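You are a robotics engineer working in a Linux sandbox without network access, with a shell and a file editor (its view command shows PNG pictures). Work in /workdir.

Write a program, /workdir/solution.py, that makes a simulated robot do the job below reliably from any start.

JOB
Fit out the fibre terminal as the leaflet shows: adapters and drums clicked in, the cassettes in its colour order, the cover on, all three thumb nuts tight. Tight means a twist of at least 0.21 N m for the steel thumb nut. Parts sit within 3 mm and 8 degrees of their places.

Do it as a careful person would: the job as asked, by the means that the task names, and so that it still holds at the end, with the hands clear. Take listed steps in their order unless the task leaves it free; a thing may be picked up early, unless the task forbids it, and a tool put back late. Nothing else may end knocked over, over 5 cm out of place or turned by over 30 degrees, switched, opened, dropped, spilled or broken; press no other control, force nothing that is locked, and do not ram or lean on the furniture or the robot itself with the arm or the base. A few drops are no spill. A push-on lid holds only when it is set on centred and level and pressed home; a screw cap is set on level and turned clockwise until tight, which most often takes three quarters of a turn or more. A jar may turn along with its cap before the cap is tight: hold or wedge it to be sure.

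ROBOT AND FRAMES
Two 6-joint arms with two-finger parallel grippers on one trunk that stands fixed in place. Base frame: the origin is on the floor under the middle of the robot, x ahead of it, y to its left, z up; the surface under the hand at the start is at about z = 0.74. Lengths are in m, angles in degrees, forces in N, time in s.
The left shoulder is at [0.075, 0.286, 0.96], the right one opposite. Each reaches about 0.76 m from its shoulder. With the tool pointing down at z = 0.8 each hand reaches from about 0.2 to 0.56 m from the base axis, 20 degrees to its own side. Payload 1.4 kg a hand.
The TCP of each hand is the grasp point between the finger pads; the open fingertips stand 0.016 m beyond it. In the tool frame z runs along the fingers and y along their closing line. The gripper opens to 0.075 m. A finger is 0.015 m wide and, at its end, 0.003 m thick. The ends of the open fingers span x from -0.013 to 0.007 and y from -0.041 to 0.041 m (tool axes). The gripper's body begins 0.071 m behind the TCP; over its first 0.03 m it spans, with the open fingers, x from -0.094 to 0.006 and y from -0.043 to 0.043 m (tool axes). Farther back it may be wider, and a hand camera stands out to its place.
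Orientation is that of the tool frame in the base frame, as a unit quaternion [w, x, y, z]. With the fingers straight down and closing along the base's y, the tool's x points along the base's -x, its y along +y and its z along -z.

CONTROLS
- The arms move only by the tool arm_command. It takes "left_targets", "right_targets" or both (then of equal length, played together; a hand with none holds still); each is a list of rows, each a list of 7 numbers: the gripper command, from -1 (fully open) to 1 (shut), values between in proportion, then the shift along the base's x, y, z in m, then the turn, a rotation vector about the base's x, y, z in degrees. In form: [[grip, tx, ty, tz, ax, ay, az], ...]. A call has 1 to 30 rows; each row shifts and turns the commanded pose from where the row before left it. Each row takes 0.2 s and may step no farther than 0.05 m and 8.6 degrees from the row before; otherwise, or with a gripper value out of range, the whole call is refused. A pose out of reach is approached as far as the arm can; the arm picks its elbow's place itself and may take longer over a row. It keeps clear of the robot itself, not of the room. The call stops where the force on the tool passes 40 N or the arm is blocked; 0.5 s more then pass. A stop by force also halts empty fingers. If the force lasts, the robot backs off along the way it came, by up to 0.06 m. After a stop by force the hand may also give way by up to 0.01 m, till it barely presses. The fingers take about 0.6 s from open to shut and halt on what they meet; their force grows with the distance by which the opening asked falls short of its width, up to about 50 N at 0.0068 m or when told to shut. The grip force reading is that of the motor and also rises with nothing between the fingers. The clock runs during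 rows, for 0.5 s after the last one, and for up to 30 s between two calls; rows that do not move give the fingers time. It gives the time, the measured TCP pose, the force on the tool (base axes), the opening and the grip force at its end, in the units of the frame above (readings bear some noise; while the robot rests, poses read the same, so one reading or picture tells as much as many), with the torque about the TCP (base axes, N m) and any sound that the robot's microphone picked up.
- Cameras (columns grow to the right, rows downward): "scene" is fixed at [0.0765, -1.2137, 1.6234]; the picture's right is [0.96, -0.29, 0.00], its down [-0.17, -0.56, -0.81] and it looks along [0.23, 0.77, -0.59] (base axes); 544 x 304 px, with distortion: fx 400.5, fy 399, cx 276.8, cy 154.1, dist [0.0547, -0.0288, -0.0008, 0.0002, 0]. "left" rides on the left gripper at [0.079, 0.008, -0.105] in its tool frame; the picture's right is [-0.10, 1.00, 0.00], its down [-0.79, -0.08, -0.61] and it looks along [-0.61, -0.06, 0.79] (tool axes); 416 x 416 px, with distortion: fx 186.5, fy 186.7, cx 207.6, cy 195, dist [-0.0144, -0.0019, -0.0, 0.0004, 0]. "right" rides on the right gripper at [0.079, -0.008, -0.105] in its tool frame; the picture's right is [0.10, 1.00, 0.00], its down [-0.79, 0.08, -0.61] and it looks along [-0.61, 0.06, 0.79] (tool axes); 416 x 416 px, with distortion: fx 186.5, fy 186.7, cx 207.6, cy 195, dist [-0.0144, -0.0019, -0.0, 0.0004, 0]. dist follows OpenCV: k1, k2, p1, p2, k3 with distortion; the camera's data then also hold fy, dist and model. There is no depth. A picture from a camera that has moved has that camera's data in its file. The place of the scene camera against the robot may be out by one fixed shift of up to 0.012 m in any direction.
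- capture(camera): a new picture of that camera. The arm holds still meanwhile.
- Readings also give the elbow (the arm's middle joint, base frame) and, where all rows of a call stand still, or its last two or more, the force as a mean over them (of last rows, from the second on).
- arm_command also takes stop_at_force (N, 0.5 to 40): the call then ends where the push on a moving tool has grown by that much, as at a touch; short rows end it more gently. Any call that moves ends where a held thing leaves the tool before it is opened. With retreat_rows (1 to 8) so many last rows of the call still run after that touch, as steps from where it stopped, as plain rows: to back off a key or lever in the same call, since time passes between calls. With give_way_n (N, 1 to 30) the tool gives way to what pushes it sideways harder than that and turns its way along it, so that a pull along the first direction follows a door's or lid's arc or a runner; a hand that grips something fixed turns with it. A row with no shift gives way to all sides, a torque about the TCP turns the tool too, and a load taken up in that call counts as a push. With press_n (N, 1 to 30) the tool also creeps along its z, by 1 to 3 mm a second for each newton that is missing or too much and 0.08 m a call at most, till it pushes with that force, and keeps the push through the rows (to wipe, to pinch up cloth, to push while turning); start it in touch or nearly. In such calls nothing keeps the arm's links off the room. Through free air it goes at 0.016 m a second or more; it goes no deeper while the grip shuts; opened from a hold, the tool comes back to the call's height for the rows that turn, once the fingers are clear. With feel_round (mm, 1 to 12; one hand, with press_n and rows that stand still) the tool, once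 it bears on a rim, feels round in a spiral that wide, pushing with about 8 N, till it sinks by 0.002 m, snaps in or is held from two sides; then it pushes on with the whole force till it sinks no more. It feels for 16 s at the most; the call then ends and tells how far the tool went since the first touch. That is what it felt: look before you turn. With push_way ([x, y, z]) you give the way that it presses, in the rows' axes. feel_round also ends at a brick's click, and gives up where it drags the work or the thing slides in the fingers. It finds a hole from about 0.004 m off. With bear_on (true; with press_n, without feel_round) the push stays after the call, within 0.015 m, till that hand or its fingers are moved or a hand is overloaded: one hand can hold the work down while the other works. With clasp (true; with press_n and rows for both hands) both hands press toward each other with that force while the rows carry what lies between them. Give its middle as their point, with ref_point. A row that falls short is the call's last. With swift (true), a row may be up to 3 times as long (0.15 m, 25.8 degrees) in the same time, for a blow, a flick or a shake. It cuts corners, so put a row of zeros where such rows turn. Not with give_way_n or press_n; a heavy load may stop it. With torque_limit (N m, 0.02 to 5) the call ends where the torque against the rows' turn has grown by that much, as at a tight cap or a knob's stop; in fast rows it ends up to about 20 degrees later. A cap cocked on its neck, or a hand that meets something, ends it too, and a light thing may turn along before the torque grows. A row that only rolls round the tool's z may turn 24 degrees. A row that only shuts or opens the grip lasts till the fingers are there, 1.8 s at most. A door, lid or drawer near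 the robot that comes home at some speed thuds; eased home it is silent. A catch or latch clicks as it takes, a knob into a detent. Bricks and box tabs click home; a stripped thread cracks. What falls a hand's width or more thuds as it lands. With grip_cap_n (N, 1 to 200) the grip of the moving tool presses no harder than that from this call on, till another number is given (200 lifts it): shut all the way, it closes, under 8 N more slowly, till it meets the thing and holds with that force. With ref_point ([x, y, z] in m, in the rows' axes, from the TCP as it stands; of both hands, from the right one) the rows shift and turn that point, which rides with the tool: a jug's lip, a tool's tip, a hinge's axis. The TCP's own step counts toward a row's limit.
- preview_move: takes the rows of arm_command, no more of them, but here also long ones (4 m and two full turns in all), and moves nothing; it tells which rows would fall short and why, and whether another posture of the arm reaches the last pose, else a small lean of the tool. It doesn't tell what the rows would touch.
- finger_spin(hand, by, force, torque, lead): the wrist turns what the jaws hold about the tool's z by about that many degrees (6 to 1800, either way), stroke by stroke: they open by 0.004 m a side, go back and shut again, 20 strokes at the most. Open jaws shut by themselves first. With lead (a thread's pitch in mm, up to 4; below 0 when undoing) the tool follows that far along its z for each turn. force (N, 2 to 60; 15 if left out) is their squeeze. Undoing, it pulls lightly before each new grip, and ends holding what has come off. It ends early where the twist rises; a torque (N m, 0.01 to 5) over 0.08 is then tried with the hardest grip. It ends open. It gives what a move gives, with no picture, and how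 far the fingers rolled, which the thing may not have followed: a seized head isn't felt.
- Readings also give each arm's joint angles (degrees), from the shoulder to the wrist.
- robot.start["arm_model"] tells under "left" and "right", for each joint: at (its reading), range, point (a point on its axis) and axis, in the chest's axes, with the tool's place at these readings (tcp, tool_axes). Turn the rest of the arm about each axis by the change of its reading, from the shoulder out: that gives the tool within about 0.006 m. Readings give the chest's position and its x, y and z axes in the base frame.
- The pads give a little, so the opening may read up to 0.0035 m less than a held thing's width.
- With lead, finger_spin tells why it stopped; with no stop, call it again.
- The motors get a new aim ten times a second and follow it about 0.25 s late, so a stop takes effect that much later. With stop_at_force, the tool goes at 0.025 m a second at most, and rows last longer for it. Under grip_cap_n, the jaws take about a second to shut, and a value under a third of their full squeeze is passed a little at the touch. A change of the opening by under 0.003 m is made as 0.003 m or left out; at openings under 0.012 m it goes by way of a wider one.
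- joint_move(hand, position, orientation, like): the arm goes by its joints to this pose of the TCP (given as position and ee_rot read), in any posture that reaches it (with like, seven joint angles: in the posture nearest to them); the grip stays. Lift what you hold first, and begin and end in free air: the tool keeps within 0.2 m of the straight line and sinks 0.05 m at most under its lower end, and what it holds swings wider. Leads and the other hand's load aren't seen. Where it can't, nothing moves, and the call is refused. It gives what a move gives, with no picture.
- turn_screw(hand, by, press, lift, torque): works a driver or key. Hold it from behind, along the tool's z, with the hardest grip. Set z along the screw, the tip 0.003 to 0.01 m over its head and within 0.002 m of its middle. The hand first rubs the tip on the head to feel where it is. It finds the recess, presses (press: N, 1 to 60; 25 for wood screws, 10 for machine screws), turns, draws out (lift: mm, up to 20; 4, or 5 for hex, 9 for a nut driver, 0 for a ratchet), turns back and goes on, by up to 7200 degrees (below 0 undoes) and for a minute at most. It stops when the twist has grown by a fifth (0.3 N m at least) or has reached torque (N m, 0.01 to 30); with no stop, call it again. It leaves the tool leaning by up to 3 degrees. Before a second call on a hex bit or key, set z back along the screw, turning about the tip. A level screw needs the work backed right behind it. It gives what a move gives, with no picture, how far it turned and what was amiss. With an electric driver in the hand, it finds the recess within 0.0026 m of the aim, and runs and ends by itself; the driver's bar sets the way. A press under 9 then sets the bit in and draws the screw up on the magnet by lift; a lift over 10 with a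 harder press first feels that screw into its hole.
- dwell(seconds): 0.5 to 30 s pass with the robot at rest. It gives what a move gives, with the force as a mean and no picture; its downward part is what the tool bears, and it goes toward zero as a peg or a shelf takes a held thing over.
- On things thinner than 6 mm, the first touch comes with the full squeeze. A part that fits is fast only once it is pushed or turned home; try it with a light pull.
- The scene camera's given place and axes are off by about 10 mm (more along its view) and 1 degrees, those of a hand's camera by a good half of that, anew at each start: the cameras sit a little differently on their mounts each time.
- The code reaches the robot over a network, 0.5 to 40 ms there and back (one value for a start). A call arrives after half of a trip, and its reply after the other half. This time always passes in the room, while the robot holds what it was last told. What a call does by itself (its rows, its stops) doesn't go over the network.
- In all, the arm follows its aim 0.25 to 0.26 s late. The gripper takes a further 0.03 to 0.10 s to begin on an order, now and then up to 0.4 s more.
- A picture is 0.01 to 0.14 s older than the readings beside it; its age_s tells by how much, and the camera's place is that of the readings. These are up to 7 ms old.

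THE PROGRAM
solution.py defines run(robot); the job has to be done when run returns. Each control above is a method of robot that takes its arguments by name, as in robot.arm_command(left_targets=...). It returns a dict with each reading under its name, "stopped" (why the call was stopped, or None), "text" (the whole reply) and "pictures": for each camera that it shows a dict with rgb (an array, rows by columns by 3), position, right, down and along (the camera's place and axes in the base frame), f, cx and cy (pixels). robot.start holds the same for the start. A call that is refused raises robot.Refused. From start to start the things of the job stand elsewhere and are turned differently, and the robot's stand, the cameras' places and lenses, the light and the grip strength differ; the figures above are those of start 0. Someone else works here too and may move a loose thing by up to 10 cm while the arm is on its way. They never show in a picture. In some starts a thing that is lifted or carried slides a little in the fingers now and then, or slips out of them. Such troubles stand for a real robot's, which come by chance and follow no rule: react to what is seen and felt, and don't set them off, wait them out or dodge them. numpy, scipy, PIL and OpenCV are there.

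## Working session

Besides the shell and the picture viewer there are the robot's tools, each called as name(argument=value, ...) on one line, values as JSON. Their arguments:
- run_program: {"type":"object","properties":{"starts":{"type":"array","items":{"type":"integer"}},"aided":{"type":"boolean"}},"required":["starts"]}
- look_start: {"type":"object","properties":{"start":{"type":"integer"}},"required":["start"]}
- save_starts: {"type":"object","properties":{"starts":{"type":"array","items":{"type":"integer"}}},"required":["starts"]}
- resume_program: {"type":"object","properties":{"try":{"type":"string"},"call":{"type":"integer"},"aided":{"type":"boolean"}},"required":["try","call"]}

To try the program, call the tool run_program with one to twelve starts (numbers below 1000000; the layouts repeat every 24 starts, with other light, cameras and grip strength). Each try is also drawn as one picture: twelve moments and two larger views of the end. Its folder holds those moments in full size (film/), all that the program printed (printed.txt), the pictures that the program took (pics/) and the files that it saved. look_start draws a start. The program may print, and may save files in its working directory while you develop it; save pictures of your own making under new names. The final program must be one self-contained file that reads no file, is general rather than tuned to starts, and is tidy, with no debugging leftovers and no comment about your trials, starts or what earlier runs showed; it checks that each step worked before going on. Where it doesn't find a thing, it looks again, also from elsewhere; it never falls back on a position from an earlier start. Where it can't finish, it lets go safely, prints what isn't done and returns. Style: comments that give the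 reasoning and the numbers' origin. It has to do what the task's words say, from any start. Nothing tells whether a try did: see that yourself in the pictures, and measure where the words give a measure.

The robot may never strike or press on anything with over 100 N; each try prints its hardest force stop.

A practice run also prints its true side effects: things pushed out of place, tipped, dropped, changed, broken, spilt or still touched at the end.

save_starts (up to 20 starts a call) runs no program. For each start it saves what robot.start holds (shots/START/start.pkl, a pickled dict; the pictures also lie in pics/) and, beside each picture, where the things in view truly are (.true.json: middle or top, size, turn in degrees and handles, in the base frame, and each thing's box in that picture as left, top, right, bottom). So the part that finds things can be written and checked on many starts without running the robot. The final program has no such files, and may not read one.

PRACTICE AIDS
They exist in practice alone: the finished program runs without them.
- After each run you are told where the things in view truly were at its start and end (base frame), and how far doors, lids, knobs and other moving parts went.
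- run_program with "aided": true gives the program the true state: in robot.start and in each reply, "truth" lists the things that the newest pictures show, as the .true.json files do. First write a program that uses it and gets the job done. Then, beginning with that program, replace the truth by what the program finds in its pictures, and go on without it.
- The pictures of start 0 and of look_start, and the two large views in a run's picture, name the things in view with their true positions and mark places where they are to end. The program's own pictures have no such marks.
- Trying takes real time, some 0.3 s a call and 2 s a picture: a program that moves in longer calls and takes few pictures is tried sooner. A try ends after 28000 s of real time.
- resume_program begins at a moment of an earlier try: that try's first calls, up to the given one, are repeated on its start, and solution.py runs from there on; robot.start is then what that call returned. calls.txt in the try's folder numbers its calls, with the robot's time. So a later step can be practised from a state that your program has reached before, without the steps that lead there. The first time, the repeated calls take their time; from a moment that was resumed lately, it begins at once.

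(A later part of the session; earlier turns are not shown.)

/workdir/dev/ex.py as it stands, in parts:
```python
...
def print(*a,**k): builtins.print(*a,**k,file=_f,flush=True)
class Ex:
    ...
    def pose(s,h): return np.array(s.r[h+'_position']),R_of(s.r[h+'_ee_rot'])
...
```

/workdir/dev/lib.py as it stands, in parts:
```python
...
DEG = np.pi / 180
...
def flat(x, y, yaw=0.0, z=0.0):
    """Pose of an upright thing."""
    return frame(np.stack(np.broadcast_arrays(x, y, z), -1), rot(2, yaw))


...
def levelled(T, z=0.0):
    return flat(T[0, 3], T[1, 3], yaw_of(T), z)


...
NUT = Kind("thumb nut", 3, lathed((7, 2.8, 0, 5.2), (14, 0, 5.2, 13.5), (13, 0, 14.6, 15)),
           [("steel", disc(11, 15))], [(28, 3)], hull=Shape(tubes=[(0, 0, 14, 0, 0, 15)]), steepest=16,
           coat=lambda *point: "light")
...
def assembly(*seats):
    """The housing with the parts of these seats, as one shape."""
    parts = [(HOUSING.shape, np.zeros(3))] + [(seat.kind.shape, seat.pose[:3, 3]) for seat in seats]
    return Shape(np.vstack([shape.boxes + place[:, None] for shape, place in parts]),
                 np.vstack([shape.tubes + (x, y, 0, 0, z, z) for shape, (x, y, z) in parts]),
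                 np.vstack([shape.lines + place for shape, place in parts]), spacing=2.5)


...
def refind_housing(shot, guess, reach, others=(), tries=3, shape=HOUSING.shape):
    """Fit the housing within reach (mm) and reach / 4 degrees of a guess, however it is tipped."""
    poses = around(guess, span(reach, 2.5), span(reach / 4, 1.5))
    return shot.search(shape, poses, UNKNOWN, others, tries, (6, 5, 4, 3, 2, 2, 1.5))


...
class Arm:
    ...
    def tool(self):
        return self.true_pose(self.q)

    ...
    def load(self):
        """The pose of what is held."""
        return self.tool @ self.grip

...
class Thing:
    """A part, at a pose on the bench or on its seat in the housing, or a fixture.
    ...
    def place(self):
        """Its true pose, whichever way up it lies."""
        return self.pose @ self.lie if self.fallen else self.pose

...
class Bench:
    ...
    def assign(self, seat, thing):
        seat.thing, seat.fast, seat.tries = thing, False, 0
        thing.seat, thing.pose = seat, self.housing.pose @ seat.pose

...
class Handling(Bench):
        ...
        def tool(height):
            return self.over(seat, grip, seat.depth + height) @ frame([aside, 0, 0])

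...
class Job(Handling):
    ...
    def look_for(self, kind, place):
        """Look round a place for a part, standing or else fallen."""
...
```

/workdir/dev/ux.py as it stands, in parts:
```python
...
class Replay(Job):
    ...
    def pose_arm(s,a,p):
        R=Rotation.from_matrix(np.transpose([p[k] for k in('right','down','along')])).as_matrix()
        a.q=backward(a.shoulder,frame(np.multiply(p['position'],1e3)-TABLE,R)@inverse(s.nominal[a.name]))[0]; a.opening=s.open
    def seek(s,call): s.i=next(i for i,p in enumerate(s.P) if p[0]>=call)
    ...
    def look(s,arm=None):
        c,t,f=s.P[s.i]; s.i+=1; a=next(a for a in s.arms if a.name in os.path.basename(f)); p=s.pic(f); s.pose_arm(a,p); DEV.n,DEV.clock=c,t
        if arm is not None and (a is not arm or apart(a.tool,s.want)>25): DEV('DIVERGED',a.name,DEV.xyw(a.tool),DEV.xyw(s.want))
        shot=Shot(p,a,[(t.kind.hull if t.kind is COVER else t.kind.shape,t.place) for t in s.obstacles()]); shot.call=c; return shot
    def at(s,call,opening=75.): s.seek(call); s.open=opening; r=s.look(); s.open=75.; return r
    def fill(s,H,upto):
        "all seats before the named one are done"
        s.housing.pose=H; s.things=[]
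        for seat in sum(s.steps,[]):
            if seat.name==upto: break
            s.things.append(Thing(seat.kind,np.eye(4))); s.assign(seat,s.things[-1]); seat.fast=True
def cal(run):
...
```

View /workdir/v/a.png

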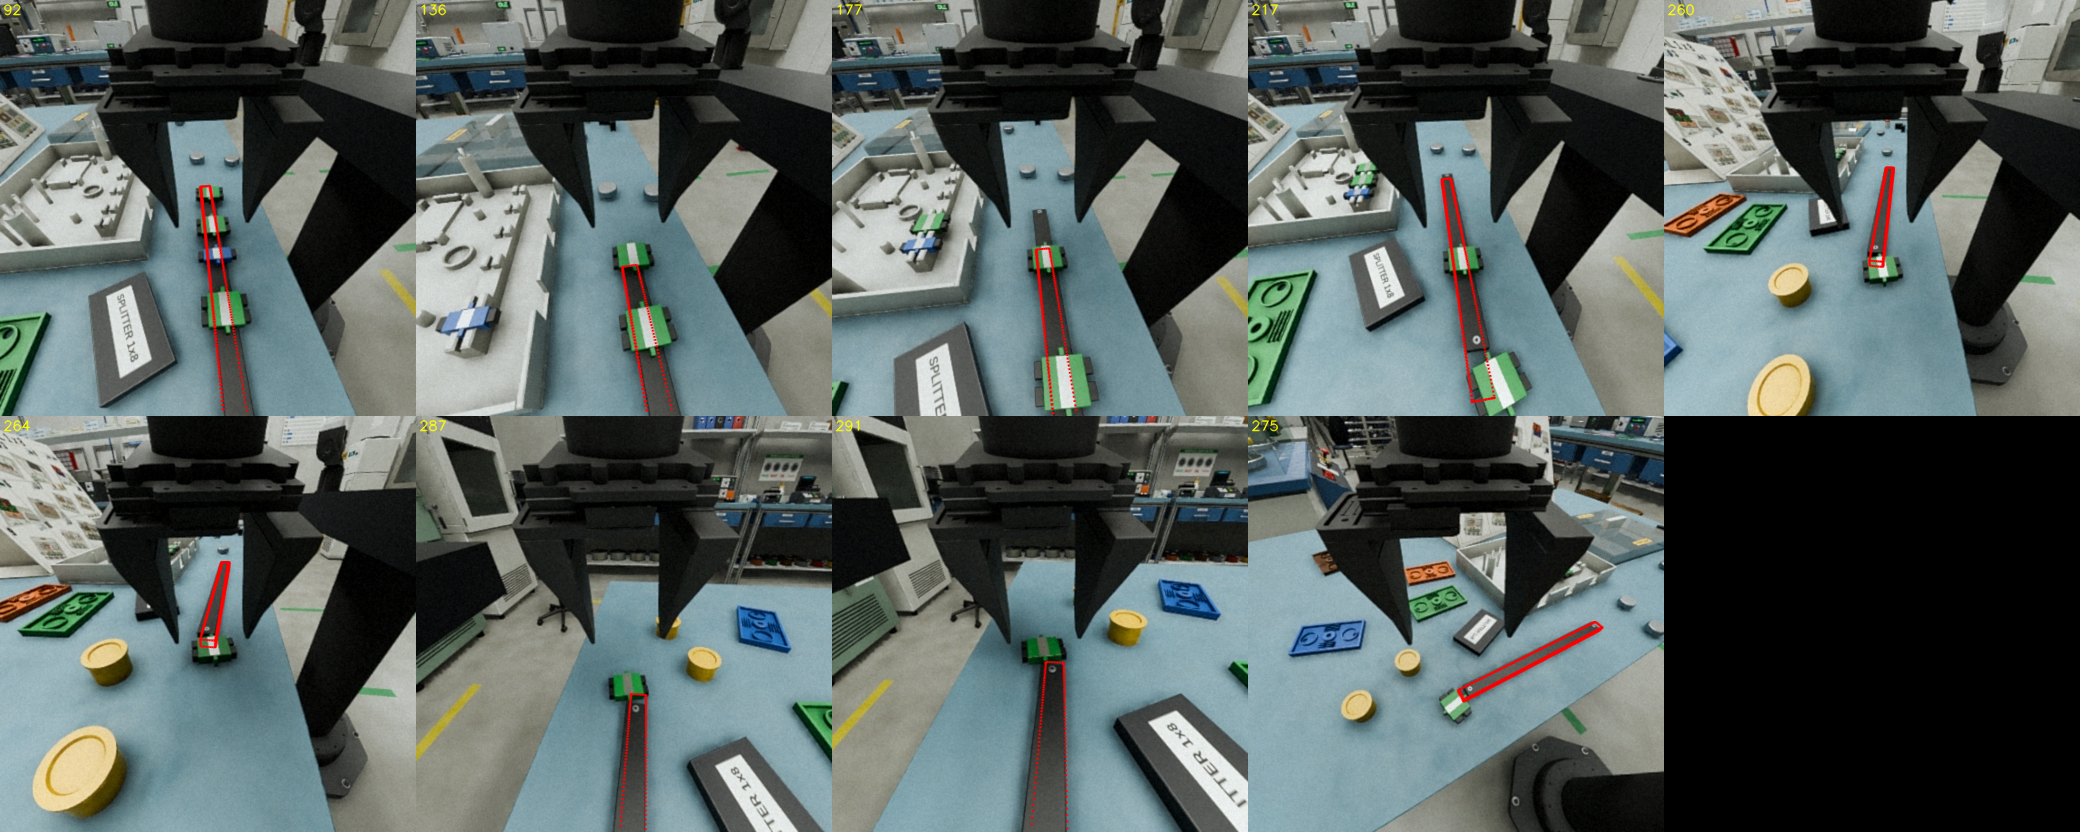

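```bash
cd /workdir/dev; export OMP_NUM_THREADS=1; cat > /tmp/t4.py <<'E'
from ux import *
import sys
for run in sys.argv[1:]:
  j=Replay(run); L=[]
  def target(s):
    a=s.arm; d=s.tool[:3,:3]@[-np.sin(16*DEG),0,np.cos(16*DEG)]; e=s.pose[:3,3]; return (e-d*e[2]/d[2])[:2].round().astype(int), round(e[2]/-d[2])
  for c,t,f in j.P:
    p=json.load(open(f[:-3]+'json')); a=next(a for a in j.arms if a.name in os.path.basename(f)); j.pose_arm(a,p)
    T=a.tool; d=T[:3,:3]@[-np.sin(16*DEG),0,np.cos(16*DEG)]; e=(T@a.mount)[:3,3]; L.append((c,round(t),a.name[0],DEV.xyw(T).tolist(),round(e[2]/-d[2])))
  print(run); i=0
  while i<len(L)-1:
    if L[i][0]>90 and 232<L[i][4]<256 and L[i][3][3]>112 and L[i][3][4]>160:
        k=i
        while k<len(L) and 232<L[k][4]<256 and L[k][3][3]>112: k+=1
        print('  ',L[i-2][:4],L[i-1][:4],'-> look round',L[i][0],k-i,L[i][3][:2]); i=k
    i+=1
E
PYTHONPATH=.:$PYTHONPATH python /tmp/t4.py 034_start398 034_start400 034_start401 034_start406 034_start399 034_start402 034_start404
```

```text
034_start398
   (528, 684, 'l', [607, 316, -179, 121, 159]) (531, 691, 'l', [640, 295, -74, 60, 165]) -> look round 541 1 [511, 360]
   (790, 1105, 'l', [377, 334, -179, 45, 167]) (799, 1113, 'l', [375, 332, -179, 60, 168]) -> look round 802 1 [461, 1]
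   (1064, 1414, 'r', [466, -61, -102, 98, 171]) (1074, 1433, 'r', [460, -56, 146, 96, 173]) -> look round 1080 1 [465, -59]
   (1095, 1486, 'r', [465, -60, -50, 88, 172]) (1101, 1505, 'r', [465, -60, -50, 87, 172]) -> look round 1109 1 [463, -62]
   (1109, 1526, 'r', [463, -62, -141, 133, 171]) (1119, 1544, 'r', [455, -60, -169, 116, 171]) -> look round 1122 1 [463, -60]
   (1156, 1658, 'r', [461, -60, -51, 86, 173]) (1162, 1679, 'r', [463, -65, -52, 86, 172]) -> look round 1173 1 [457, -57]
   (1218, 1752, 'l', [310, -103, 121, 36, 175]) (1228, 1760, 'l', [310, -102, 121, 53, 176]) -> look round 1233 3 [313, -107]
   (1249, 1811, 'l', [284, -145, 110, 29, 137]) (1259, 1821, 'l', [283, -142, 110, 43, 137]) -> look round 1266 3 [292, -167]
   (1288, 1873, 'l', [282, -133, 81, 38, 137]) (1291, 1881, 'l', [445, 290, -118, 80, 150]) -> look round 1299 3 [440, 274]
   (1322, 1938, 'l', [430, 284, -116, 55, 157]) (1326, 1944, 'l', [470, 268, -103, 70, 151]) -> look round 1334 3 [468, 252]
   (1364, 2013, 'l', [475, 162, -120, 100, 173]) (1372, 2028, 'l', [475, 172, 129, 92, 175]) -> look round 1378 1 [476, 164]
   (1429, 2204, 'l', [476, 166, -97, 82, 171]) (1435, 2224, 'l', [476, 168, -97, 83, 171]) -> look round 1443 1 [474, 168]
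034_start400
   (404, 511, 'r', [544, -11, -90, 69, 144]) (408, 523, 'l', [681, 330, 101, 67, 146]) -> look round 418 1 [569, 373]
   (418, 542, 'l', [569, 373, -169, 138, 164]) (421, 548, 'l', [584, 405, 87, 69, 170]) -> look round 431 1 [518, 423]
   (494, 644, 'r', [544, -13, -90, 71, 143]) (498, 655, 'l', [590, 122, -89, 73, 170]) -> look round 508 1 [521, 170]
   (508, 674, 'l', [521, 170, 137, 136, 172]) (511, 681, 'l', [639, 108, -109, 70, 154]) -> look round 521 1 [521, 154]
   (594, 798, 'l', [579, 278, 139, 33, 163]) (601, 804, 'l', [572, 280, 139, 41, 164]) -> look round 608 1 [454, 150]
   (875, 1276, 'l', [357, 348, -175, 44, 164]) (885, 1285, 'l', [357, 346, -175, 63, 165]) -> look round 888 1 [464, 118]
   (957, 1360, 'r', [341, -168, -149, 55, 161]) (965, 1368, 'r', [341, -169, -149, 71, 161]) -> look round 969 1 [464, 64]
   (1104, 1538, 'l', [354, -91, 115, 89, 172]) (1109, 1544, 'l', [352, -90, 115, 44, 172]) -> look round 1114 1 [363, -74]
   (1391, 1894, 'r', [526, -133, -163, 44, 160]) (1401, 1903, 'r', [519, -137, -163, 53, 161]) -> look round 1404 1 [484, 9]
   (1609, 2305, 'r', [492, 0, -65, 94, 162]) (1615, 2320, 'r', [492, 1, -65, 93, 161]) -> look round 1618 1 [487, -1]
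   (1637, 2350, 'r', [506, -107, -164, 41, 168]) (1647, 2358, 'r', [503, -109, -164, 53, 169]) -> look round 1654 3 [493, -89]
   (1675, 2419, 'r', [506, -44, -84, 48, 133]) (1679, 2428, 'r', [454, -119, 93, 84, 144]) -> look round 1687 3 [465, -103]
   (1727, 2504, 'l', [544, 464, -69, 214, 165]) (1730, 2508, 'l', [549, 218, -125, 211, 165]) -> look round 1734 6 [464, -103]
   (1765, 2598, 'r', [445, -104, 93, 59, 169]) (1768, 2602, 'r', [426, -91, 92, 75, 151]) -> look round 1776 3 [440, -75]
   (1791, 2654, 'l', [427, -98, 136, 40, 164]) (1801, 2664, 'l', [425, -96, 136, 49, 165]) -> look round 1808 3 [432, -88]
   (1832, 2725, 'r', [407, -70, 103, 63, 169]) (1836, 2736, 'r', [368, -131, -32, 75, 152]) -> look round 1844 3 [391, -127]
   (1859, 2787, 'l', [373, -135, 142, 39, 165]) (1869, 2796, 'l', [371, -132, 142, 47, 166]) -> look round 1872 1 [472, 217]
   (1877, 2806, 'l', [478, 223, -129, 101, 165]) (1887, 2825, 'l', [476, 226, 119, 98, 163]) -> look round 1893 1 [480, 223]
   (1956, 3032, 'l', [478, 226, -85, 85, 172]) (1962, 3051, 'l', [478, 225, -84, 85, 172]) -> look round 1970 1 [476, 224]
034_start401
   (470, 641, 'l', [586, 187, 171, 161, 157]) (473, 648, 'l', [600, 127, 57, 69, 162]) -> look round 483 1 [483, 167]
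   (483, 667, 'l', [483, 167, 107, 134, 178]) (486, 672, 'l', [661, 214, 66, 68, 154]) -> look round 496 1 [545, 183]
   (760, 1161, 'r', [367, -479, 150, 55, 167]) (770, 1170, 'r', [369, -478, 150, 68, 168]) -> look round 774 1 [529, -139]
   (870, 1278, 'r', [468, -140, -94, 77, 159]) (874, 1288, 'l', [768, 199, -81, 79, 123]) -> look round 883 1 [584, 226]
   (904, 1330, 'l', [584, 208, 174, 158, 157]) (907, 1335, 'l', [627, 199, -95, 133, 158]) -> look round 911 1 [609, 216]
   (928, 1372, 'l', [648, 216, -166, 56, 146]) (931, 1377, 'l', [516, 136, -176, 70, 132]) -> look round 939 3 [503, 133]
   (962, 1425, 'l', [521, 134, 177, 56, 136]) (965, 1431, 'l', [479, 138, -116, 77, 151]) -> look round 974 3 [465, 120]
   (1132, 1627, 'r', [522, -240, 175, 80, 169]) (1135, 1631, 'r', [364, -171, 167, 91, 156]) -> look round 1138 3 [386, -170]
   (1228, 1761, 'r', [424, -177, 94, 101, 168]) (1231, 1766, 'r', [507, -444, 59, 107, 166]) -> look round 1241 2 [544, -432]
   (1249, 1800, 'r', [553, -432, 82, 86, 173]) (1260, 1810, 'r', [552, -431, 81, 92, 174]) -> look round 1264 1 [528, -140]
   (1290, 1852, 'r', [408, -404, 165, 40, 167]) (1299, 1860, 'r', [406, -405, 165, 52, 168]) -> look round 1302 1 [542, -255]
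   (1307, 1870, 'r', [545, -255, -115, 103, 167]) (1315, 1883, 'r', [540, -252, 132, 97, 172]) -> look round 1321 1 [542, -255]
   (1329, 1916, 'r', [545, -254, -71, 86, 169]) (1335, 1935, 'r', [546, -255, -71, 86, 168]) -> look round 1343 1 [543, -256]
   (1343, 1956, 'r', [543, -256, -161, 133, 168]) (1353, 1973, 'r', [539, -253, 170, 120, 169]) -> look round 1356 1 [543, -253]
   (1376, 2038, 'r', [545, -254, -71, 86, 169]) (1383, 2057, 'r', [545, -253, -71, 87, 169]) -> look round 1391 1 [543, -254]
   (1391, 2077, 'r', [543, -254, -161, 129, 168]) (1401, 2094, 'r', [540, -252, 170, 117, 169]) -> look round 1404 1 [546, -252]
   (1424, 2163, 'r', [545, -253, -71, 86, 169]) (1430, 2182, 'r', [545, -255, -71, 86, 169]) -> look round 1433 1 [540, -250]
034_start406
   (263, 346, 'r', [392, -155, -94, 72, 171]) (267, 353, 'r', [297, 147, -89, 81, 165]) -> look round 271 1 [302, 150]
   (402, 540, 'r', [288, 217, -138, 73, 154]) (407, 549, 'r', [298, 222, -138, 25, 154]) -> look round 411 1 [313, 219]
   (411, 559, 'l', [313, 219, 134, 136, 176]) (415, 568, 'r', [290, 222, -138, 71, 154]) -> look round 419 1 [307, 219]
   (458, 628, 'r', [495, -64, -95, 62, 153]) (462, 641, 'l', [566, 158, 56, 59, 175]) -> look round 472 1 [499, 178]
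   (578, 786, 'r', [490, -73, -94, 73, 158]) (582, 796, 'l', [587, 291, 90, 64, 174]) -> look round 592 1 [502, 345]
   (920, 1338, 'l', [676, 146, 145, 46, 138]) (923, 1345, 'l', [500, 308, -90, 75, 152]) -> look round 931 3 [502, 287]
   (1008, 1458, 'r', [299, -195, -135, 87, 173]) (1012, 1464, 'r', [297, -197, -134, 44, 174]) -> look round 1015 1 [311, -182]
   (1125, 1596, 'r', [337, -196, -93, 45, 177]) (1134, 1604, 'r', [335, -198, -93, 81, 177]) -> look round 1137 1 [508, -449]
   (1141, 1618, 'r', [512, -452, 89, 78, 173]) (1149, 1626, 'r', [510, -451, 89, 77, 174]) -> look round 1156 1 [511, -441]
   (1164, 1645, 'r', [507, -448, 90, 79, 165]) (1174, 1654, 'r', [508, -447, 90, 85, 166]) -> look round 1177 1 [441, -131]
   (1183, 1668, 'r', [442, -128, -94, 99, 165]) (1189, 1674, 'r', [440, -129, -94, 85, 165]) -> look round 1197 1 [439, -129]
   (1223, 1713, 'r', [441, -238, -116, 100, 173]) (1232, 1727, 'r', [441, -232, 133, 92, 174]) -> look round 1238 1 [442, -241]
   (1260, 1806, 'r', [444, -237, -64, 82, 170]) (1266, 1828, 'r', [444, -235, -64, 82, 170]) -> look round 1274 1 [441, -236]
   (1274, 1852, 'r', [441, -236, -154, 128, 174]) (1284, 1868, 'r', [439, -234, 178, 114, 175]) -> look round 1287 1 [444, -239]
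   (1332, 2014, 'r', [440, -235, -65, 85, 169]) (1338, 2036, 'r', [440, -235, -65, 88, 171]) -> look round 1343 1 [434, -230]
   (1381, 2092, 'r', [442, -11, -80, 95, 172]) (1392, 2113, 'r', [443, -8, 168, 93, 175]) -> look round 1398 1 [446, -14]
   (1463, 2328, 'r', [448, -8, -51, 91, 163]) (1469, 2351, 'r', [449, -8, -51, 91, 163]) -> look round 1477 1 [445, -11]
   (1477, 2370, 'r', [445, -11, -126, 125, 166]) (1487, 2393, 'r', [440, -7, -154, 116, 167]) -> look round 1490 2 [448, -7]
034_start399
   (948, 1294, 'r', [305, -415, 137, 54, 168]) (958, 1302, 'r', [304, -415, 137, 65, 168]) -> look round 961 1 [488, -73]
   (988, 1335, 'l', [452, 406, -163, 48, 163]) (998, 1345, 'l', [451, 404, -163, 64, 163]) -> look round 1001 1 [462, -32]
   (1172, 1532, 'r', [390, -98, -76, 82, 169]) (1175, 1536, 'r', [359, -429, -126, 90, 169]) -> look round 1178 1 [380, -425]
   (1222, 1599, 'r', [381, -167, -83, 49, 170]) (1232, 1611, 'r', [378, -173, -82, 86, 162]) -> look round 1236 1 [545, -418]
   (1259, 1652, 'r', [479, -89, -82, 107, 169]) (1264, 1659, 'r', [477, -91, -82, 90, 169]) -> look round 1272 1 [474, -92]
   (1279, 1680, 'r', [355, -318, -177, 39, 167]) (1290, 1690, 'r', [350, -318, -178, 55, 168]) -> look round 1293 1 [490, -208]
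   (1311, 1724, 'r', [490, -207, -112, 106, 176]) (1320, 1739, 'r', [482, -208, 135, 98, 177]) -> look round 1326 1 [487, -203]
   (1399, 1978, 'r', [491, -202, -68, 90, 171]) (1405, 1998, 'r', [492, -200, -68, 91, 170]) -> look round 1408 1 [488, -199]
   (1473, 2086, 'l', [463, 12, -158, 106, 171]) (1484, 2107, 'l', [460, 17, 89, 100, 171]) -> look round 1490 1 [459, 11]
   (1556, 2322, 'l', [459, 13, -113, 93, 163]) (1562, 2342, 'l', [460, 12, -113, 93, 163]) -> look round 1570 2 [454, 17]
034_start402
   (477, 594, 'r', [496, -63, -92, 82, 173]) (481, 606, 'l', [651, 388, 85, 83, 158]) -> look round 491 1 [537, 333]
   (717, 1032, 'r', [358, 136, -123, 42, 164]) (728, 1042, 'r', [358, 138, -122, 66, 164]) -> look round 731 1 [448, -52]
   (909, 1245, 'r', [435, -273, 174, 86, 171]) (913, 1251, 'r', [430, -275, 174, 42, 172]) -> look round 916 1 [441, -277]
   (1017, 1366, 'r', [489, -493, 177, 80, 171]) (1027, 1376, 'r', [486, -493, 177, 84, 172]) -> look round 1031 1 [451, -110]
   (1036, 1388, 'r', [452, -110, -95, 102, 172]) (1042, 1394, 'r', [452, -111, -95, 90, 172]) -> look round 1050 1 [454, -111]
   (1075, 1433, 'r', [445, -220, -117, 101, 172]) (1084, 1446, 'r', [444, -220, 131, 96, 172]) -> look round 1090 1 [446, -222]
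   (1165, 1677, 'r', [446, -223, -65, 87, 171]) (1171, 1699, 'r', [446, -223, -65, 90, 172]) -> look round 1174 1 [441, -220]
   (1252, 1800, 'l', [404, 83, 168, 44, 167]) (1262, 1810, 'l', [400, 86, 168, 54, 168]) -> look round 1265 1 [459, -5]
   (1270, 1818, 'l', [457, -8, -149, 104, 167]) (1279, 1834, 'l', [454, 0, 97, 99, 170]) -> look round 1285 1 [460, -6]
   (1357, 2065, 'l', [462, -6, -105, 90, 170]) (1363, 2088, 'l', [461, -6, -104, 91, 170]) -> look round 1366 2 [457, -2]
034_start404
   (1173, 1630, 'r', [384, -101, -68, 45, 172]) (1181, 1638, 'r', [383, -103, -68, 82, 171]) -> look round 1184 1 [557, -394]
   (1189, 1651, 'r', [560, -394, -82, 79, 172]) (1198, 1659, 'r', [559, -392, -83, 84, 172]) -> look round 1202 1 [450, -6]
   (1211, 1677, 'r', [451, -4, 112, 103, 171]) (1220, 1688, 'r', [452, -3, 112, 89, 171]) -> look round 1228 1 [452, -3]
   (1255, 1730, 'r', [493, -118, -98, 100, 171]) (1265, 1749, 'r', [483, -113, 150, 94, 172]) -> look round 1271 1 [494, -117]
   (1329, 1935, 'r', [496, -110, -54, 84, 171]) (1336, 1954, 'r', [496, -111, -54, 85, 171]) -> look round 1344 1 [492, -115]
   (1408, 2051, 'l', [421, 107, -146, 98, 172]) (1419, 2072, 'l', [419, 110, 103, 95, 173]) -> look round 1425 1 [422, 106]
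   (1495, 2315, 'l', [420, 107, -101, 84, 170]) (1501, 2334, 'l', [420, 107, -101, 82, 171]) -> look round 1504 1 [418, 112]
```

```bash
cd /workdir/dev; export OMP_NUM_THREADS=1; python cs.py 034_start398 1738 1995 s=230 n=8 max=32 crop=78,10,260; cp ../v/a.png ../v/b.png; python cs.py 034_start400 2335 2800 s=230 n=8 max=56 crop=78,10,260
```

```text
29 pictures
55 pictures
```

View /workdir/v/b.png

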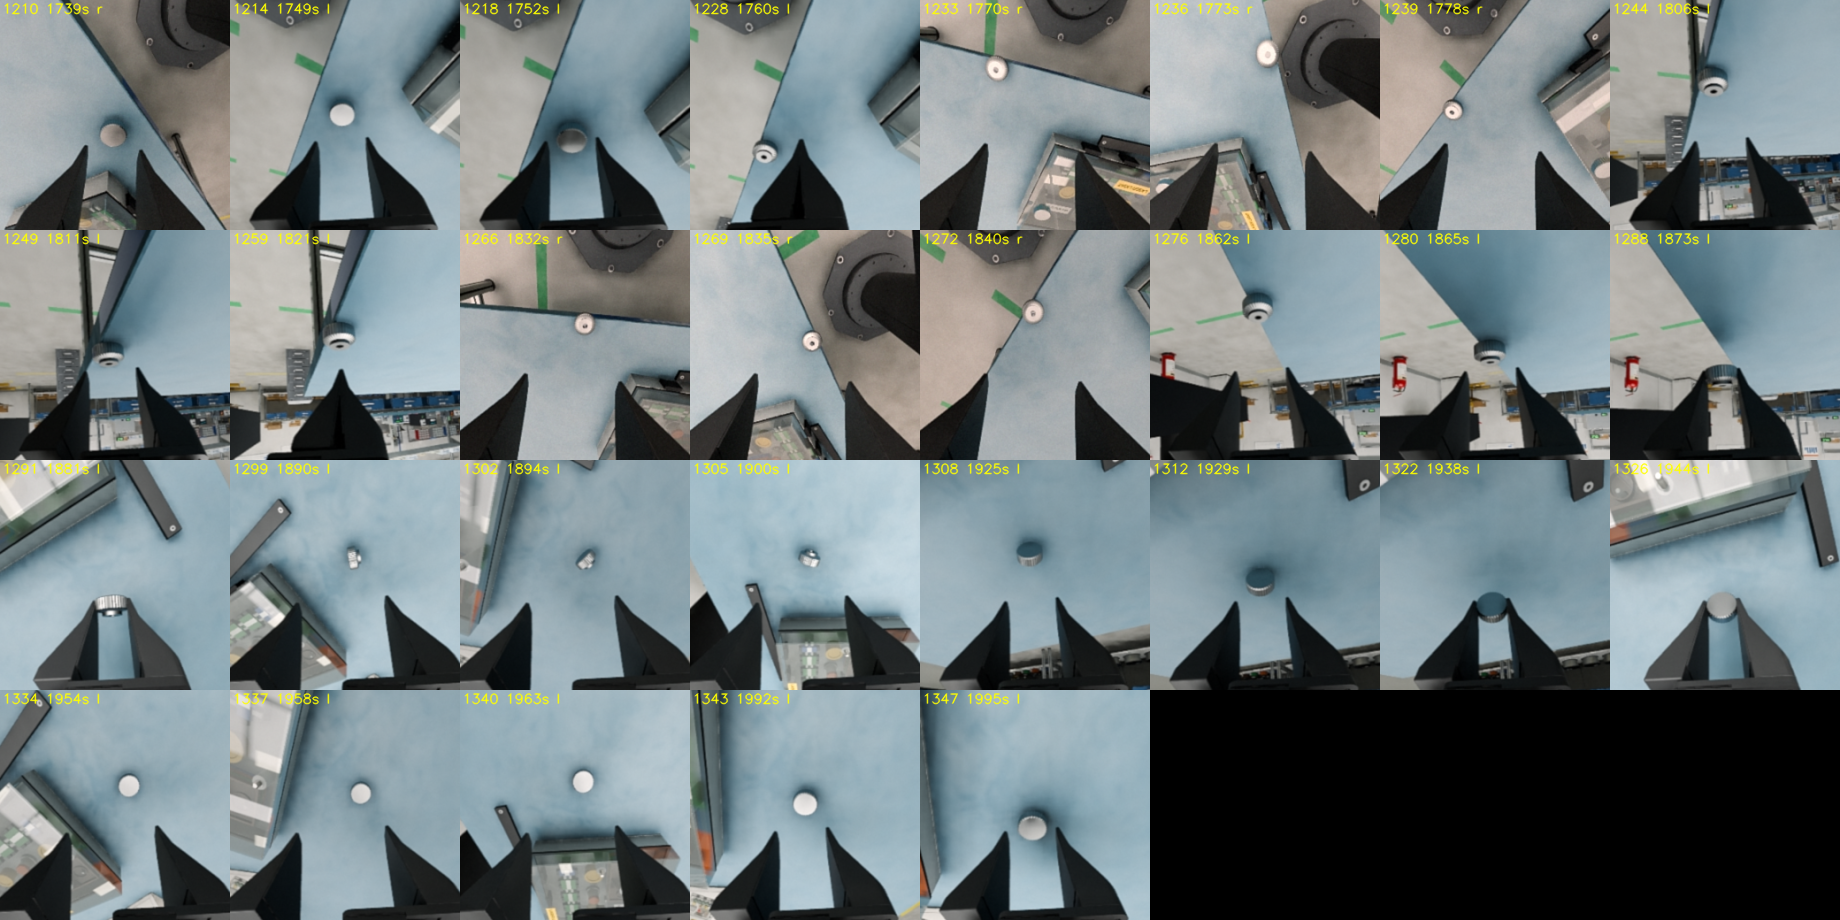

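View /workdir/v/a.png

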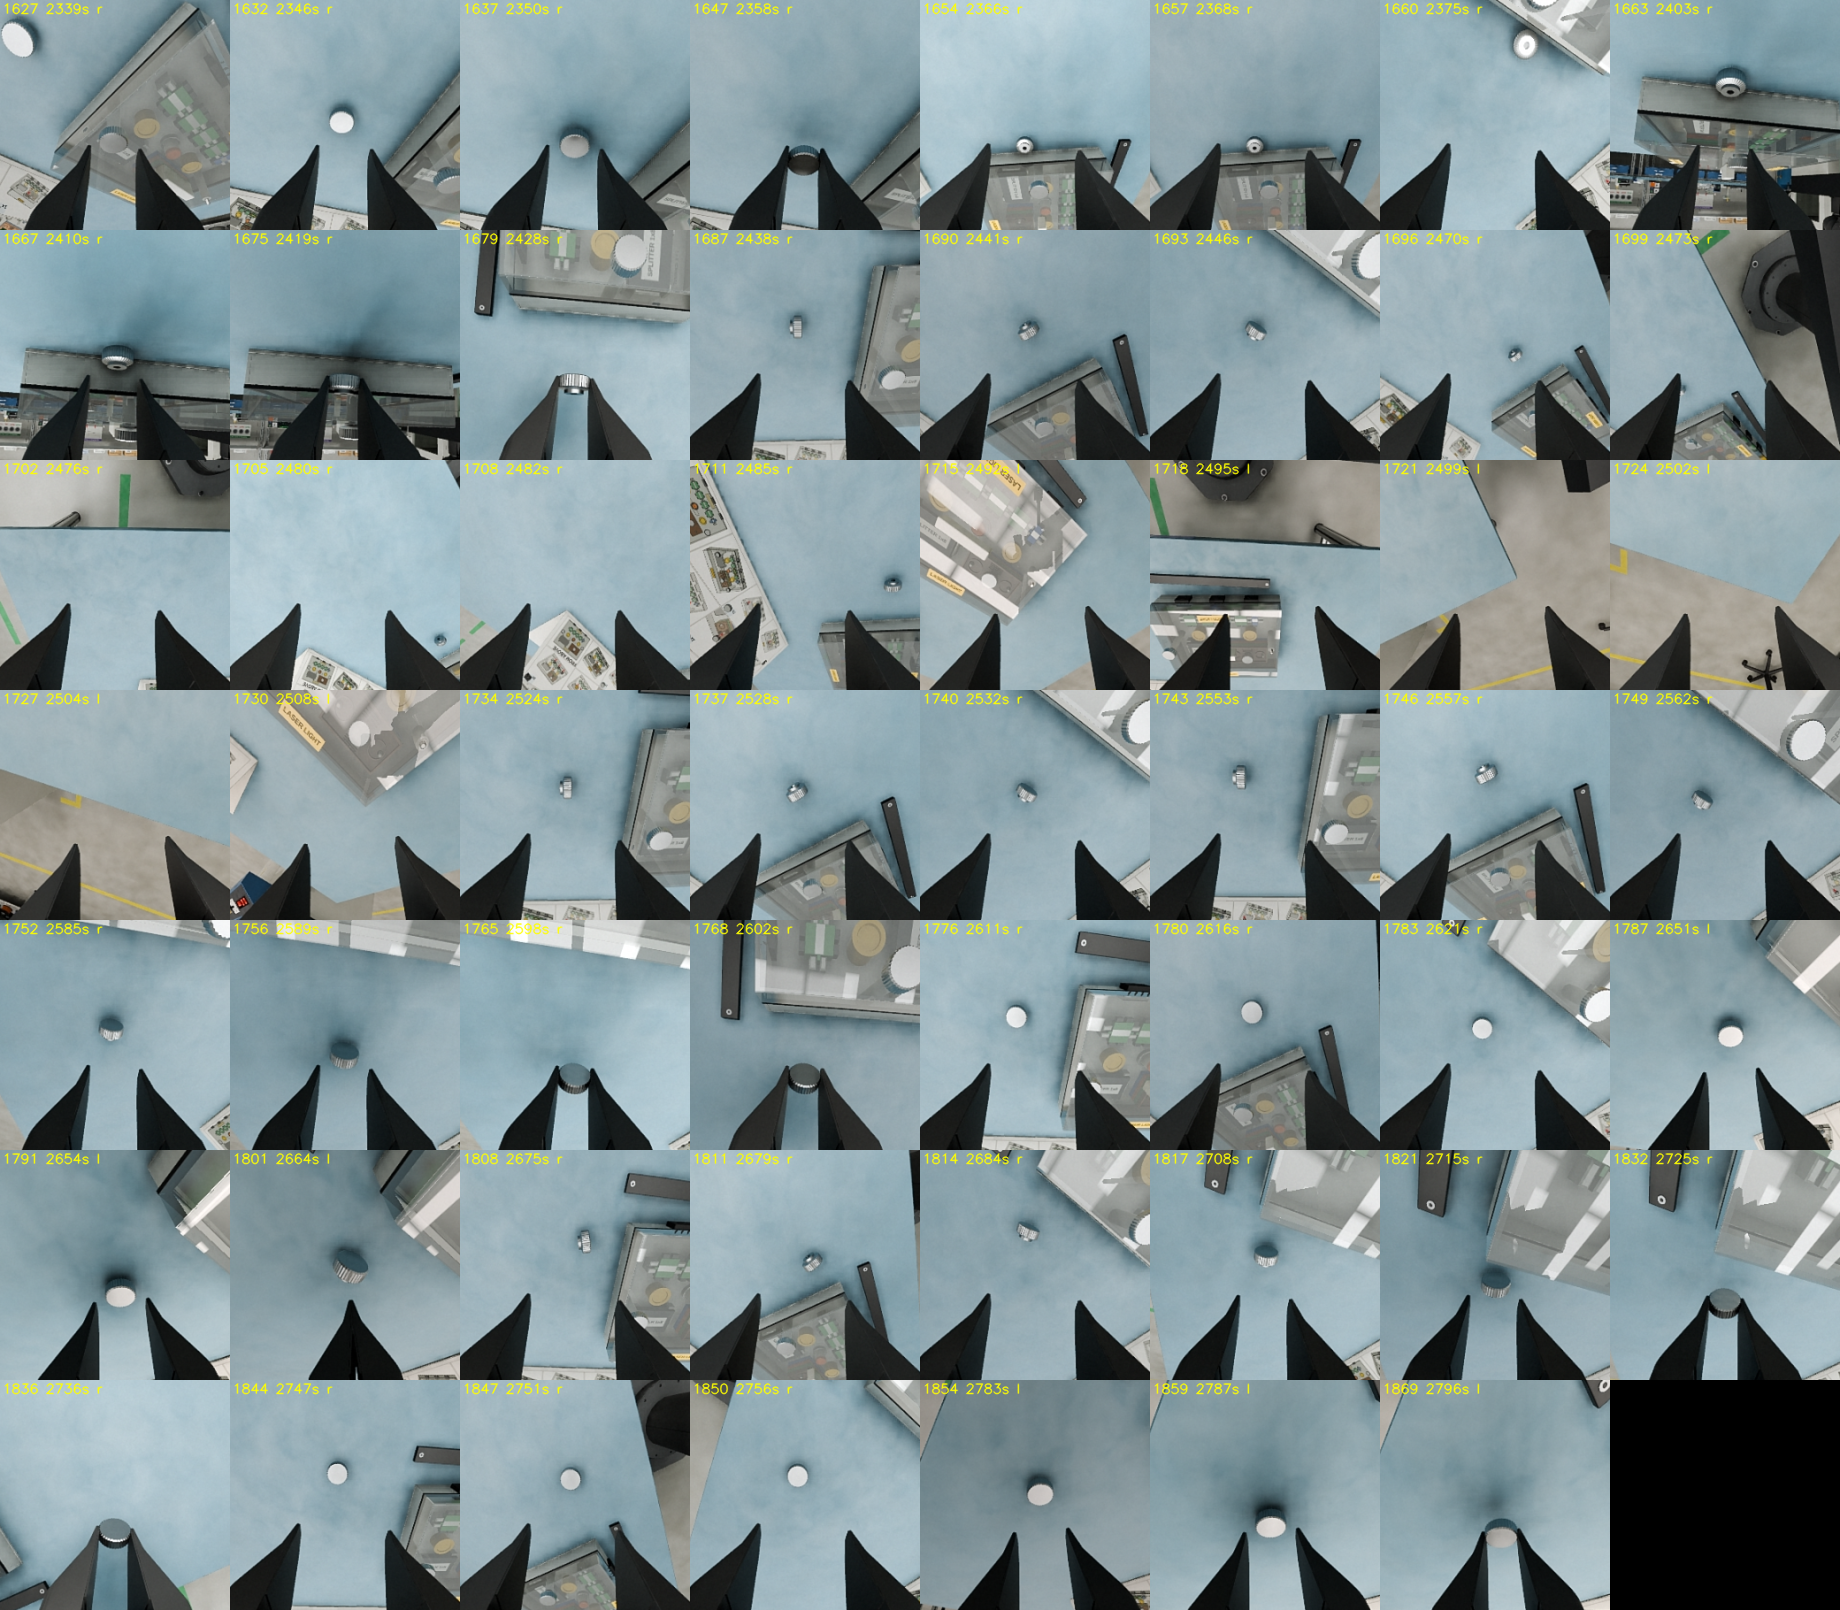

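```bash
cd /workdir/dev; export OMP_NUM_THREADS=1; cat > /tmp/t1.py <<'E'
from ux import *
import sys,time,io
j=cal('034_start400'); DEV.f=sys.stdout
j.fill(flat(480,110,-90*DEG),'left cover nut')
s=j.at(1715); 
best=max(((refind_housing(s,flat(x,y,w*DEG),25,shape=assembly(*[t.seat for t in j.things]))) for x in (440,485,530) for y in (70,115,160) for w in (-95,-85,85,95)),key=lambda r:r[1]); print(DEV.xyw(best[0]),best[1]); H=levelled(best[0])
ims=[]
for c in (1654,1687,1734,1743,1808):
  j.fill(H,'right cover nut'); j.tumbled={NUT}; DEV.f=io.StringIO()
  j.seek(c); s=j.look(); d=s.tool[:3,:3]@[-np.sin(16*DEG),0,np.cos(16*DEG)]; e=s.pose[:3,3]; place=e-d*e[2]/d[2]
  j.seek(c); j.look_for(NUT,place); print(c,place.round(),[l[17:] for l in DEV.f.getvalue().splitlines() if 'lie' in l or 'rate' in l or 'susp' in l],[ (t.kind.name,DEV.xyw(t.pose)) for t in j.things if not t.seat])
E
PYTHONPATH=.:$PYTHONPATH python /tmp/t1.py; ls ../runs/032_start390; for k in "thumb nut" adapter cassette splitter drum capsule grommet cover; do echo "$k: took $(cat ../runs/0{29,30,31,32}_*/log.txt 2>/dev/null | grep -c "took.* $k\|took $k") left $(cat ../runs/0{29,30,31,32}_*/log.txt 2>/dev/null | grep -c "TROUBLE.*$k has left")"; done
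```

```text
[477  98 -88  -1   1] 0.5690871841566127
1654 [ 496. -122.    0.] [] []
1687 [ 443. -129.    0.] [' suspect [ 442.7 -129.1   16. ] 0.57', ' suspect [ 458.7 -113.1    8. ] 0.21', ' suspect [ 426.7 -113.1   16. ] 0.17', ' suspect [482.7 -13.1   8. ] 0.14', ' suspect [ 458.7 -145.1    8. ] 0.13', ' suspect [386.7 -21.1   8. ] 0.13', ' suspect [ 426.7 -145.1    8. ] 0.12', ' suspect [334.7 -41.1   8. ] 0.12', ' suspect [406.7 -33.1   8. ] 0.12', ' suspect [462.7 -21.1  26. ] 0.1', ' suspect [570.7  10.9  52. ] 0.1', ' suspect [582.7  -5.1  16. ] 0.1', ' rate 0.81', ' lie thumb nut [ 439 -136  -91   15   95] [0.76, 0.67, 0.64]'] [('thumb nut', array([ 439, -129,  -91,   13,    0]))]
1734 [ 442. -129.    0.] [' suspect [ 442.  -129.1   16. ] 0.58', ' suspect [ 458.  -113.1    8. ] 0.22', ' suspect [342.  -45.1  16. ] 0.21', ' suspect [482.  -13.1   8. ] 0.16', ' suspect [ 426.  -113.1   16. ] 0.15', ' suspect [ 458.  -145.1    8. ] 0.14', ' suspect [390.  -13.1   8. ] 0.14', ' suspect [582.   -5.1   8. ] 0.11', ' suspect [382.  -37.1  16. ] 0.11', ' suspect [462.  -21.1  26. ] 0.11', ' suspect [406.  -29.1   8. ] 0.11', ' suspect [494.    6.9   8. ] 0.11', ' suspect [ 430.  -149.1    8. ] 0.1', ' rate 0.76', ' lie thumb nut [ 439 -136 -165   15   92] [0.88, 0.73, 0.76]'] [('thumb nut', array([ 440, -129, -165,   13,    0]))]
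1743 [ 455. -108.    0.] [' suspect [ 443.2 -127.8   16. ] 0.58', ' suspect [391.2 -11.8   8. ] 0.18', ' suspect [ 427.2 -111.8   16. ] 0.16', ' suspect [ 459.2 -143.8    8. ] 0.15', ' suspect [475.2   0.2   8. ] 0.15', ' suspect [ 431.2 -147.8    8. ] 0.14', ' suspect [391.2 -31.8  52. ] 0.14', ' suspect [ 463.2 -115.8    8. ] 0.14', ' suspect [435.2  -7.8   8. ] 0.13', ' suspect [487.2 -19.8   8. ] 0.12', ' suspect [591.2   0.2  38. ] 0.12', ' suspect [335.2 -43.8   8. ] 0.12', ' suspect [419.2 -23.8   8. ] 0.11', ' suspect [427.2 -27.8  68. ] 0.11', ' rate 0.85', ' lie thumb nut [ 440 -135 -174   16   92] [0.87, 0.7, 0.72]'] [('thumb nut', array([ 440, -127, -174,   14,    0]))]
1808 [ 412. -116.    0.] [' suspect [400.  -91.6  16. ] 0.58', ' suspect [336.  -43.6   8. ] 0.28', ' suspect [420.  -79.6   8. ] 0.25', ' suspect [272.   12.4  16. ] 0.24', ' suspect [272.  -19.6  16. ] 0.22', ' suspect [ 272.  -163.6   16. ] 0.21', ' suspect [272.  -59.6  16. ] 0.2', ' suspect [ 272.  -191.6   16. ] 0.17', ' suspect [448.   -3.6   8. ] 0.16', ' suspect [ 272.  -215.6   16. ] 0.15', ' suspect [ 420.  -103.6    8. ] 0.15', ' suspect [ 272.  -239.6   16. ] 0.14', ' suspect [392.  -11.6   8. ] 0.13', ' suspect [552.  -15.6  26. ] 0.13', ' rate 0.86', ' lie thumb nut [403 -99 -45  18  91] [0.7, 0.7, 0.72]'] [('thumb nut', array([401, -92, -45,  16,   0]))]
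calls.log
calls.txt
film
film.png
log.txt
meta.pkl
pics
printed.txt
solution.py
thumb nut: took 120 left 4
adapter: took 141 left 0
cassette: took 126 left 1
splitter: took 41 left 0
drum: took 62 left 0
capsule: took 25 left 0
grommet: took 78 left 1
cover: took 28 left 1
```

```bash
cd /workdir/dev; export OMP_NUM_THREADS=1; cat > /tmp/t1.py <<'E'
from ux import *
import sys,time,io
j=cal('034_start400'); DEV.f=io.StringIO()
j.fill(flat(477,98,-88*DEG),'left cover nut'); sh=assembly(*[t.seat for t in j.things])
for c in (1627,1715,1718,1730,1696,1654):
  s=j.at(c,40. if c==1627 else 75.)
  best=max(((refind_housing(s,flat(x,y,w*DEG),25,shape=sh)) for x in (455,495) for y in (80,120) for w in (-92,-84)),key=lambda r:r[1]); print(c,DEV.xyw(best[0]),round(best[1],2))
  if c==1627: H=best[0]
for c in (1654,1687,1734,1743):
  j.fill(levelled(H),'left cover nut'); st=j.steps[-1][1]; j.things.append(Thing(NUT,np.eye(4))); j.assign(st,j.things[-1]); st.fast=True; j.steps[-1][0].thing=None; j.steps[-1][0].fast=False
  j.tumbled={NUT}; DEV.f=io.StringIO()
  j.seek(c); s=j.look(); d=s.tool[:3,:3]@[-np.sin(16*DEG),0,np.cos(16*DEG)]; e=s.pose[:3,3]; place=e-d*e[2]/d[2]
  j.seek(c); j.look_for(NUT,place); print(c,place.round(),*[l[17:] for l in DEV.f.getvalue().splitlines() if 'susp' not in l],[ (t.kind.name,DEV.xyw(t.pose)) for t in j.things if not t.seat],sep='\n   ')
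E
PYTHONPATH=.:$PYTHONPATH python /tmp/t1.py
```

```text
1627 [479  97 -88   1   1] 0.67
1715 [477  98 -88  -1   1] 0.57
1718 [477  98 -89  -1   1] 0.68
1730 [481  97 -89  -2   1] 0.63
1696 [477  95 -88  -1   1] 0.85
1654 [479  98 -88  -1   1] 0.77
1654
   [ 496. -122.    0.]
    housing [-1.2  0.4 -0.8 -0.2  0.5  0.2] 0.79
    INSPECT left cover nut [ 0.  0. -1.  0.  0.  0.] 0.0
    housing [-0.1  0.  -0.9 -0.2  0.5 -0. ] 0.78
    INSPECT left cover nut [ 0.  0. -1.  0.  0.  0.] 0.0
    housing [ 2.2  0.9 22.1 -3.1  4.   0.4] 0.64
    housing [ 2.2  0.9 22.1 -3.1  4.   0.4] 0.64
    housing [ 0.1 -0.  -0.8 -0.2  0.5  0. ] 0.79
    housing [-0.1 -0.  -0.8 -0.2  0.6  0.1] 0.78
    rate 0.85
    lie thumb nut [502 -50 -45  19 178] [0.7, 0.73, 0.67]
   [('thumb nut', array([502, -50, -45,   3,   0]))]
1687
   [ 443. -129.    0.]
    housing [-0.2 -2.8 -2.  -0.3 -0.4  0.2] 0.76
    INSPECT left cover nut [-0.  0. -1.  0.  0.  0.] 0.0
    housing [ 0.9  1.6  2.3  0.2  1.2 -0.1] 0.73
    INSPECT left cover nut [ 0. -0. -1.  0.  0.  0.] 0.0
    housing [ 0.8  0.2 -3.3  0.1 -0.2  0.1] 0.67
    INSPECT left cover nut [-0. -0. -1.  0.  0.  0.] 0.0
    housing [-1.7 -1.8 -2.  -0.3 -0.4  0. ] 0.76
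    housing [-0.8 -0.1  2.3  0.2  1.2 -0.1] 0.73
    rate 0.79
    lie thumb nut [404 -21 -68  48  87] [0.26, 0.32, -0.35]
   []
1734
   [ 442. -129.    0.]
    housing [ 0.1 -2.5 -1.8 -0.4 -0.1  0.1] 0.77
    INSPECT left cover nut [-0.  0. -1.  0.  0.  0.] 0.0
    housing [0.9 0.9 1.2 0.  0.6 0. ] 0.79
    INSPECT left cover nut [ 0. -0. -1.  0.  0.  0.] 0.0
    housing [ 0.4  1.5 -4.6  0.2 -0.3  0. ] 0.65
    INSPECT left cover nut [-0. -0. -1.  0.  0.  0.] 0.0
    housing [-1.2 -2.4 -1.7 -0.4 -0.  -0. ] 0.76
    housing [-0.4 -1.5  1.1  0.   0.6 -0. ] 0.78
    rate 0.77
    lie thumb nut [ 440 -136 -168   14   92] [0.82, 0.71, 0.76]
   [('thumb nut', array([ 440, -128, -168,   13,    0]))]
1743
   [ 455. -108.    0.]
    housing [-0.  -2.4 -0.7 -0.3 -0.2  0. ] 0.76
    INSPECT left cover nut [-0.  0. -1.  0.  0.  0.] 0.0
    housing [ 0.8  0.8  2.1 -0.2  0.8  0.3] 0.7
    INSPECT left cover nut [ 0.  0. -1.  0.  0.  0.] 0.0
    housing [-0.7  0.2 -1.4 -0.   0.8 -0. ] 0.6
    housing [-0.7  0.2 -1.4 -0.   0.8 -0. ] 0.6
    INSPECT left cover nut [ 0.  0. -1.  0.  0.  0.] 0.0
    housing [-0.2 -0.9 -0.9 -0.3 -0.2 -0.2] 0.76
    housing [ 0.8 -0.2  2.  -0.2  0.6  0. ] 0.7
    rate 0.83
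    lie thumb nut [ 439 -134  -23   18   91] [0.85, 0.75, 0.74]
   [('thumb nut', array([ 439, -127,  -23,   16,    0]))]
```

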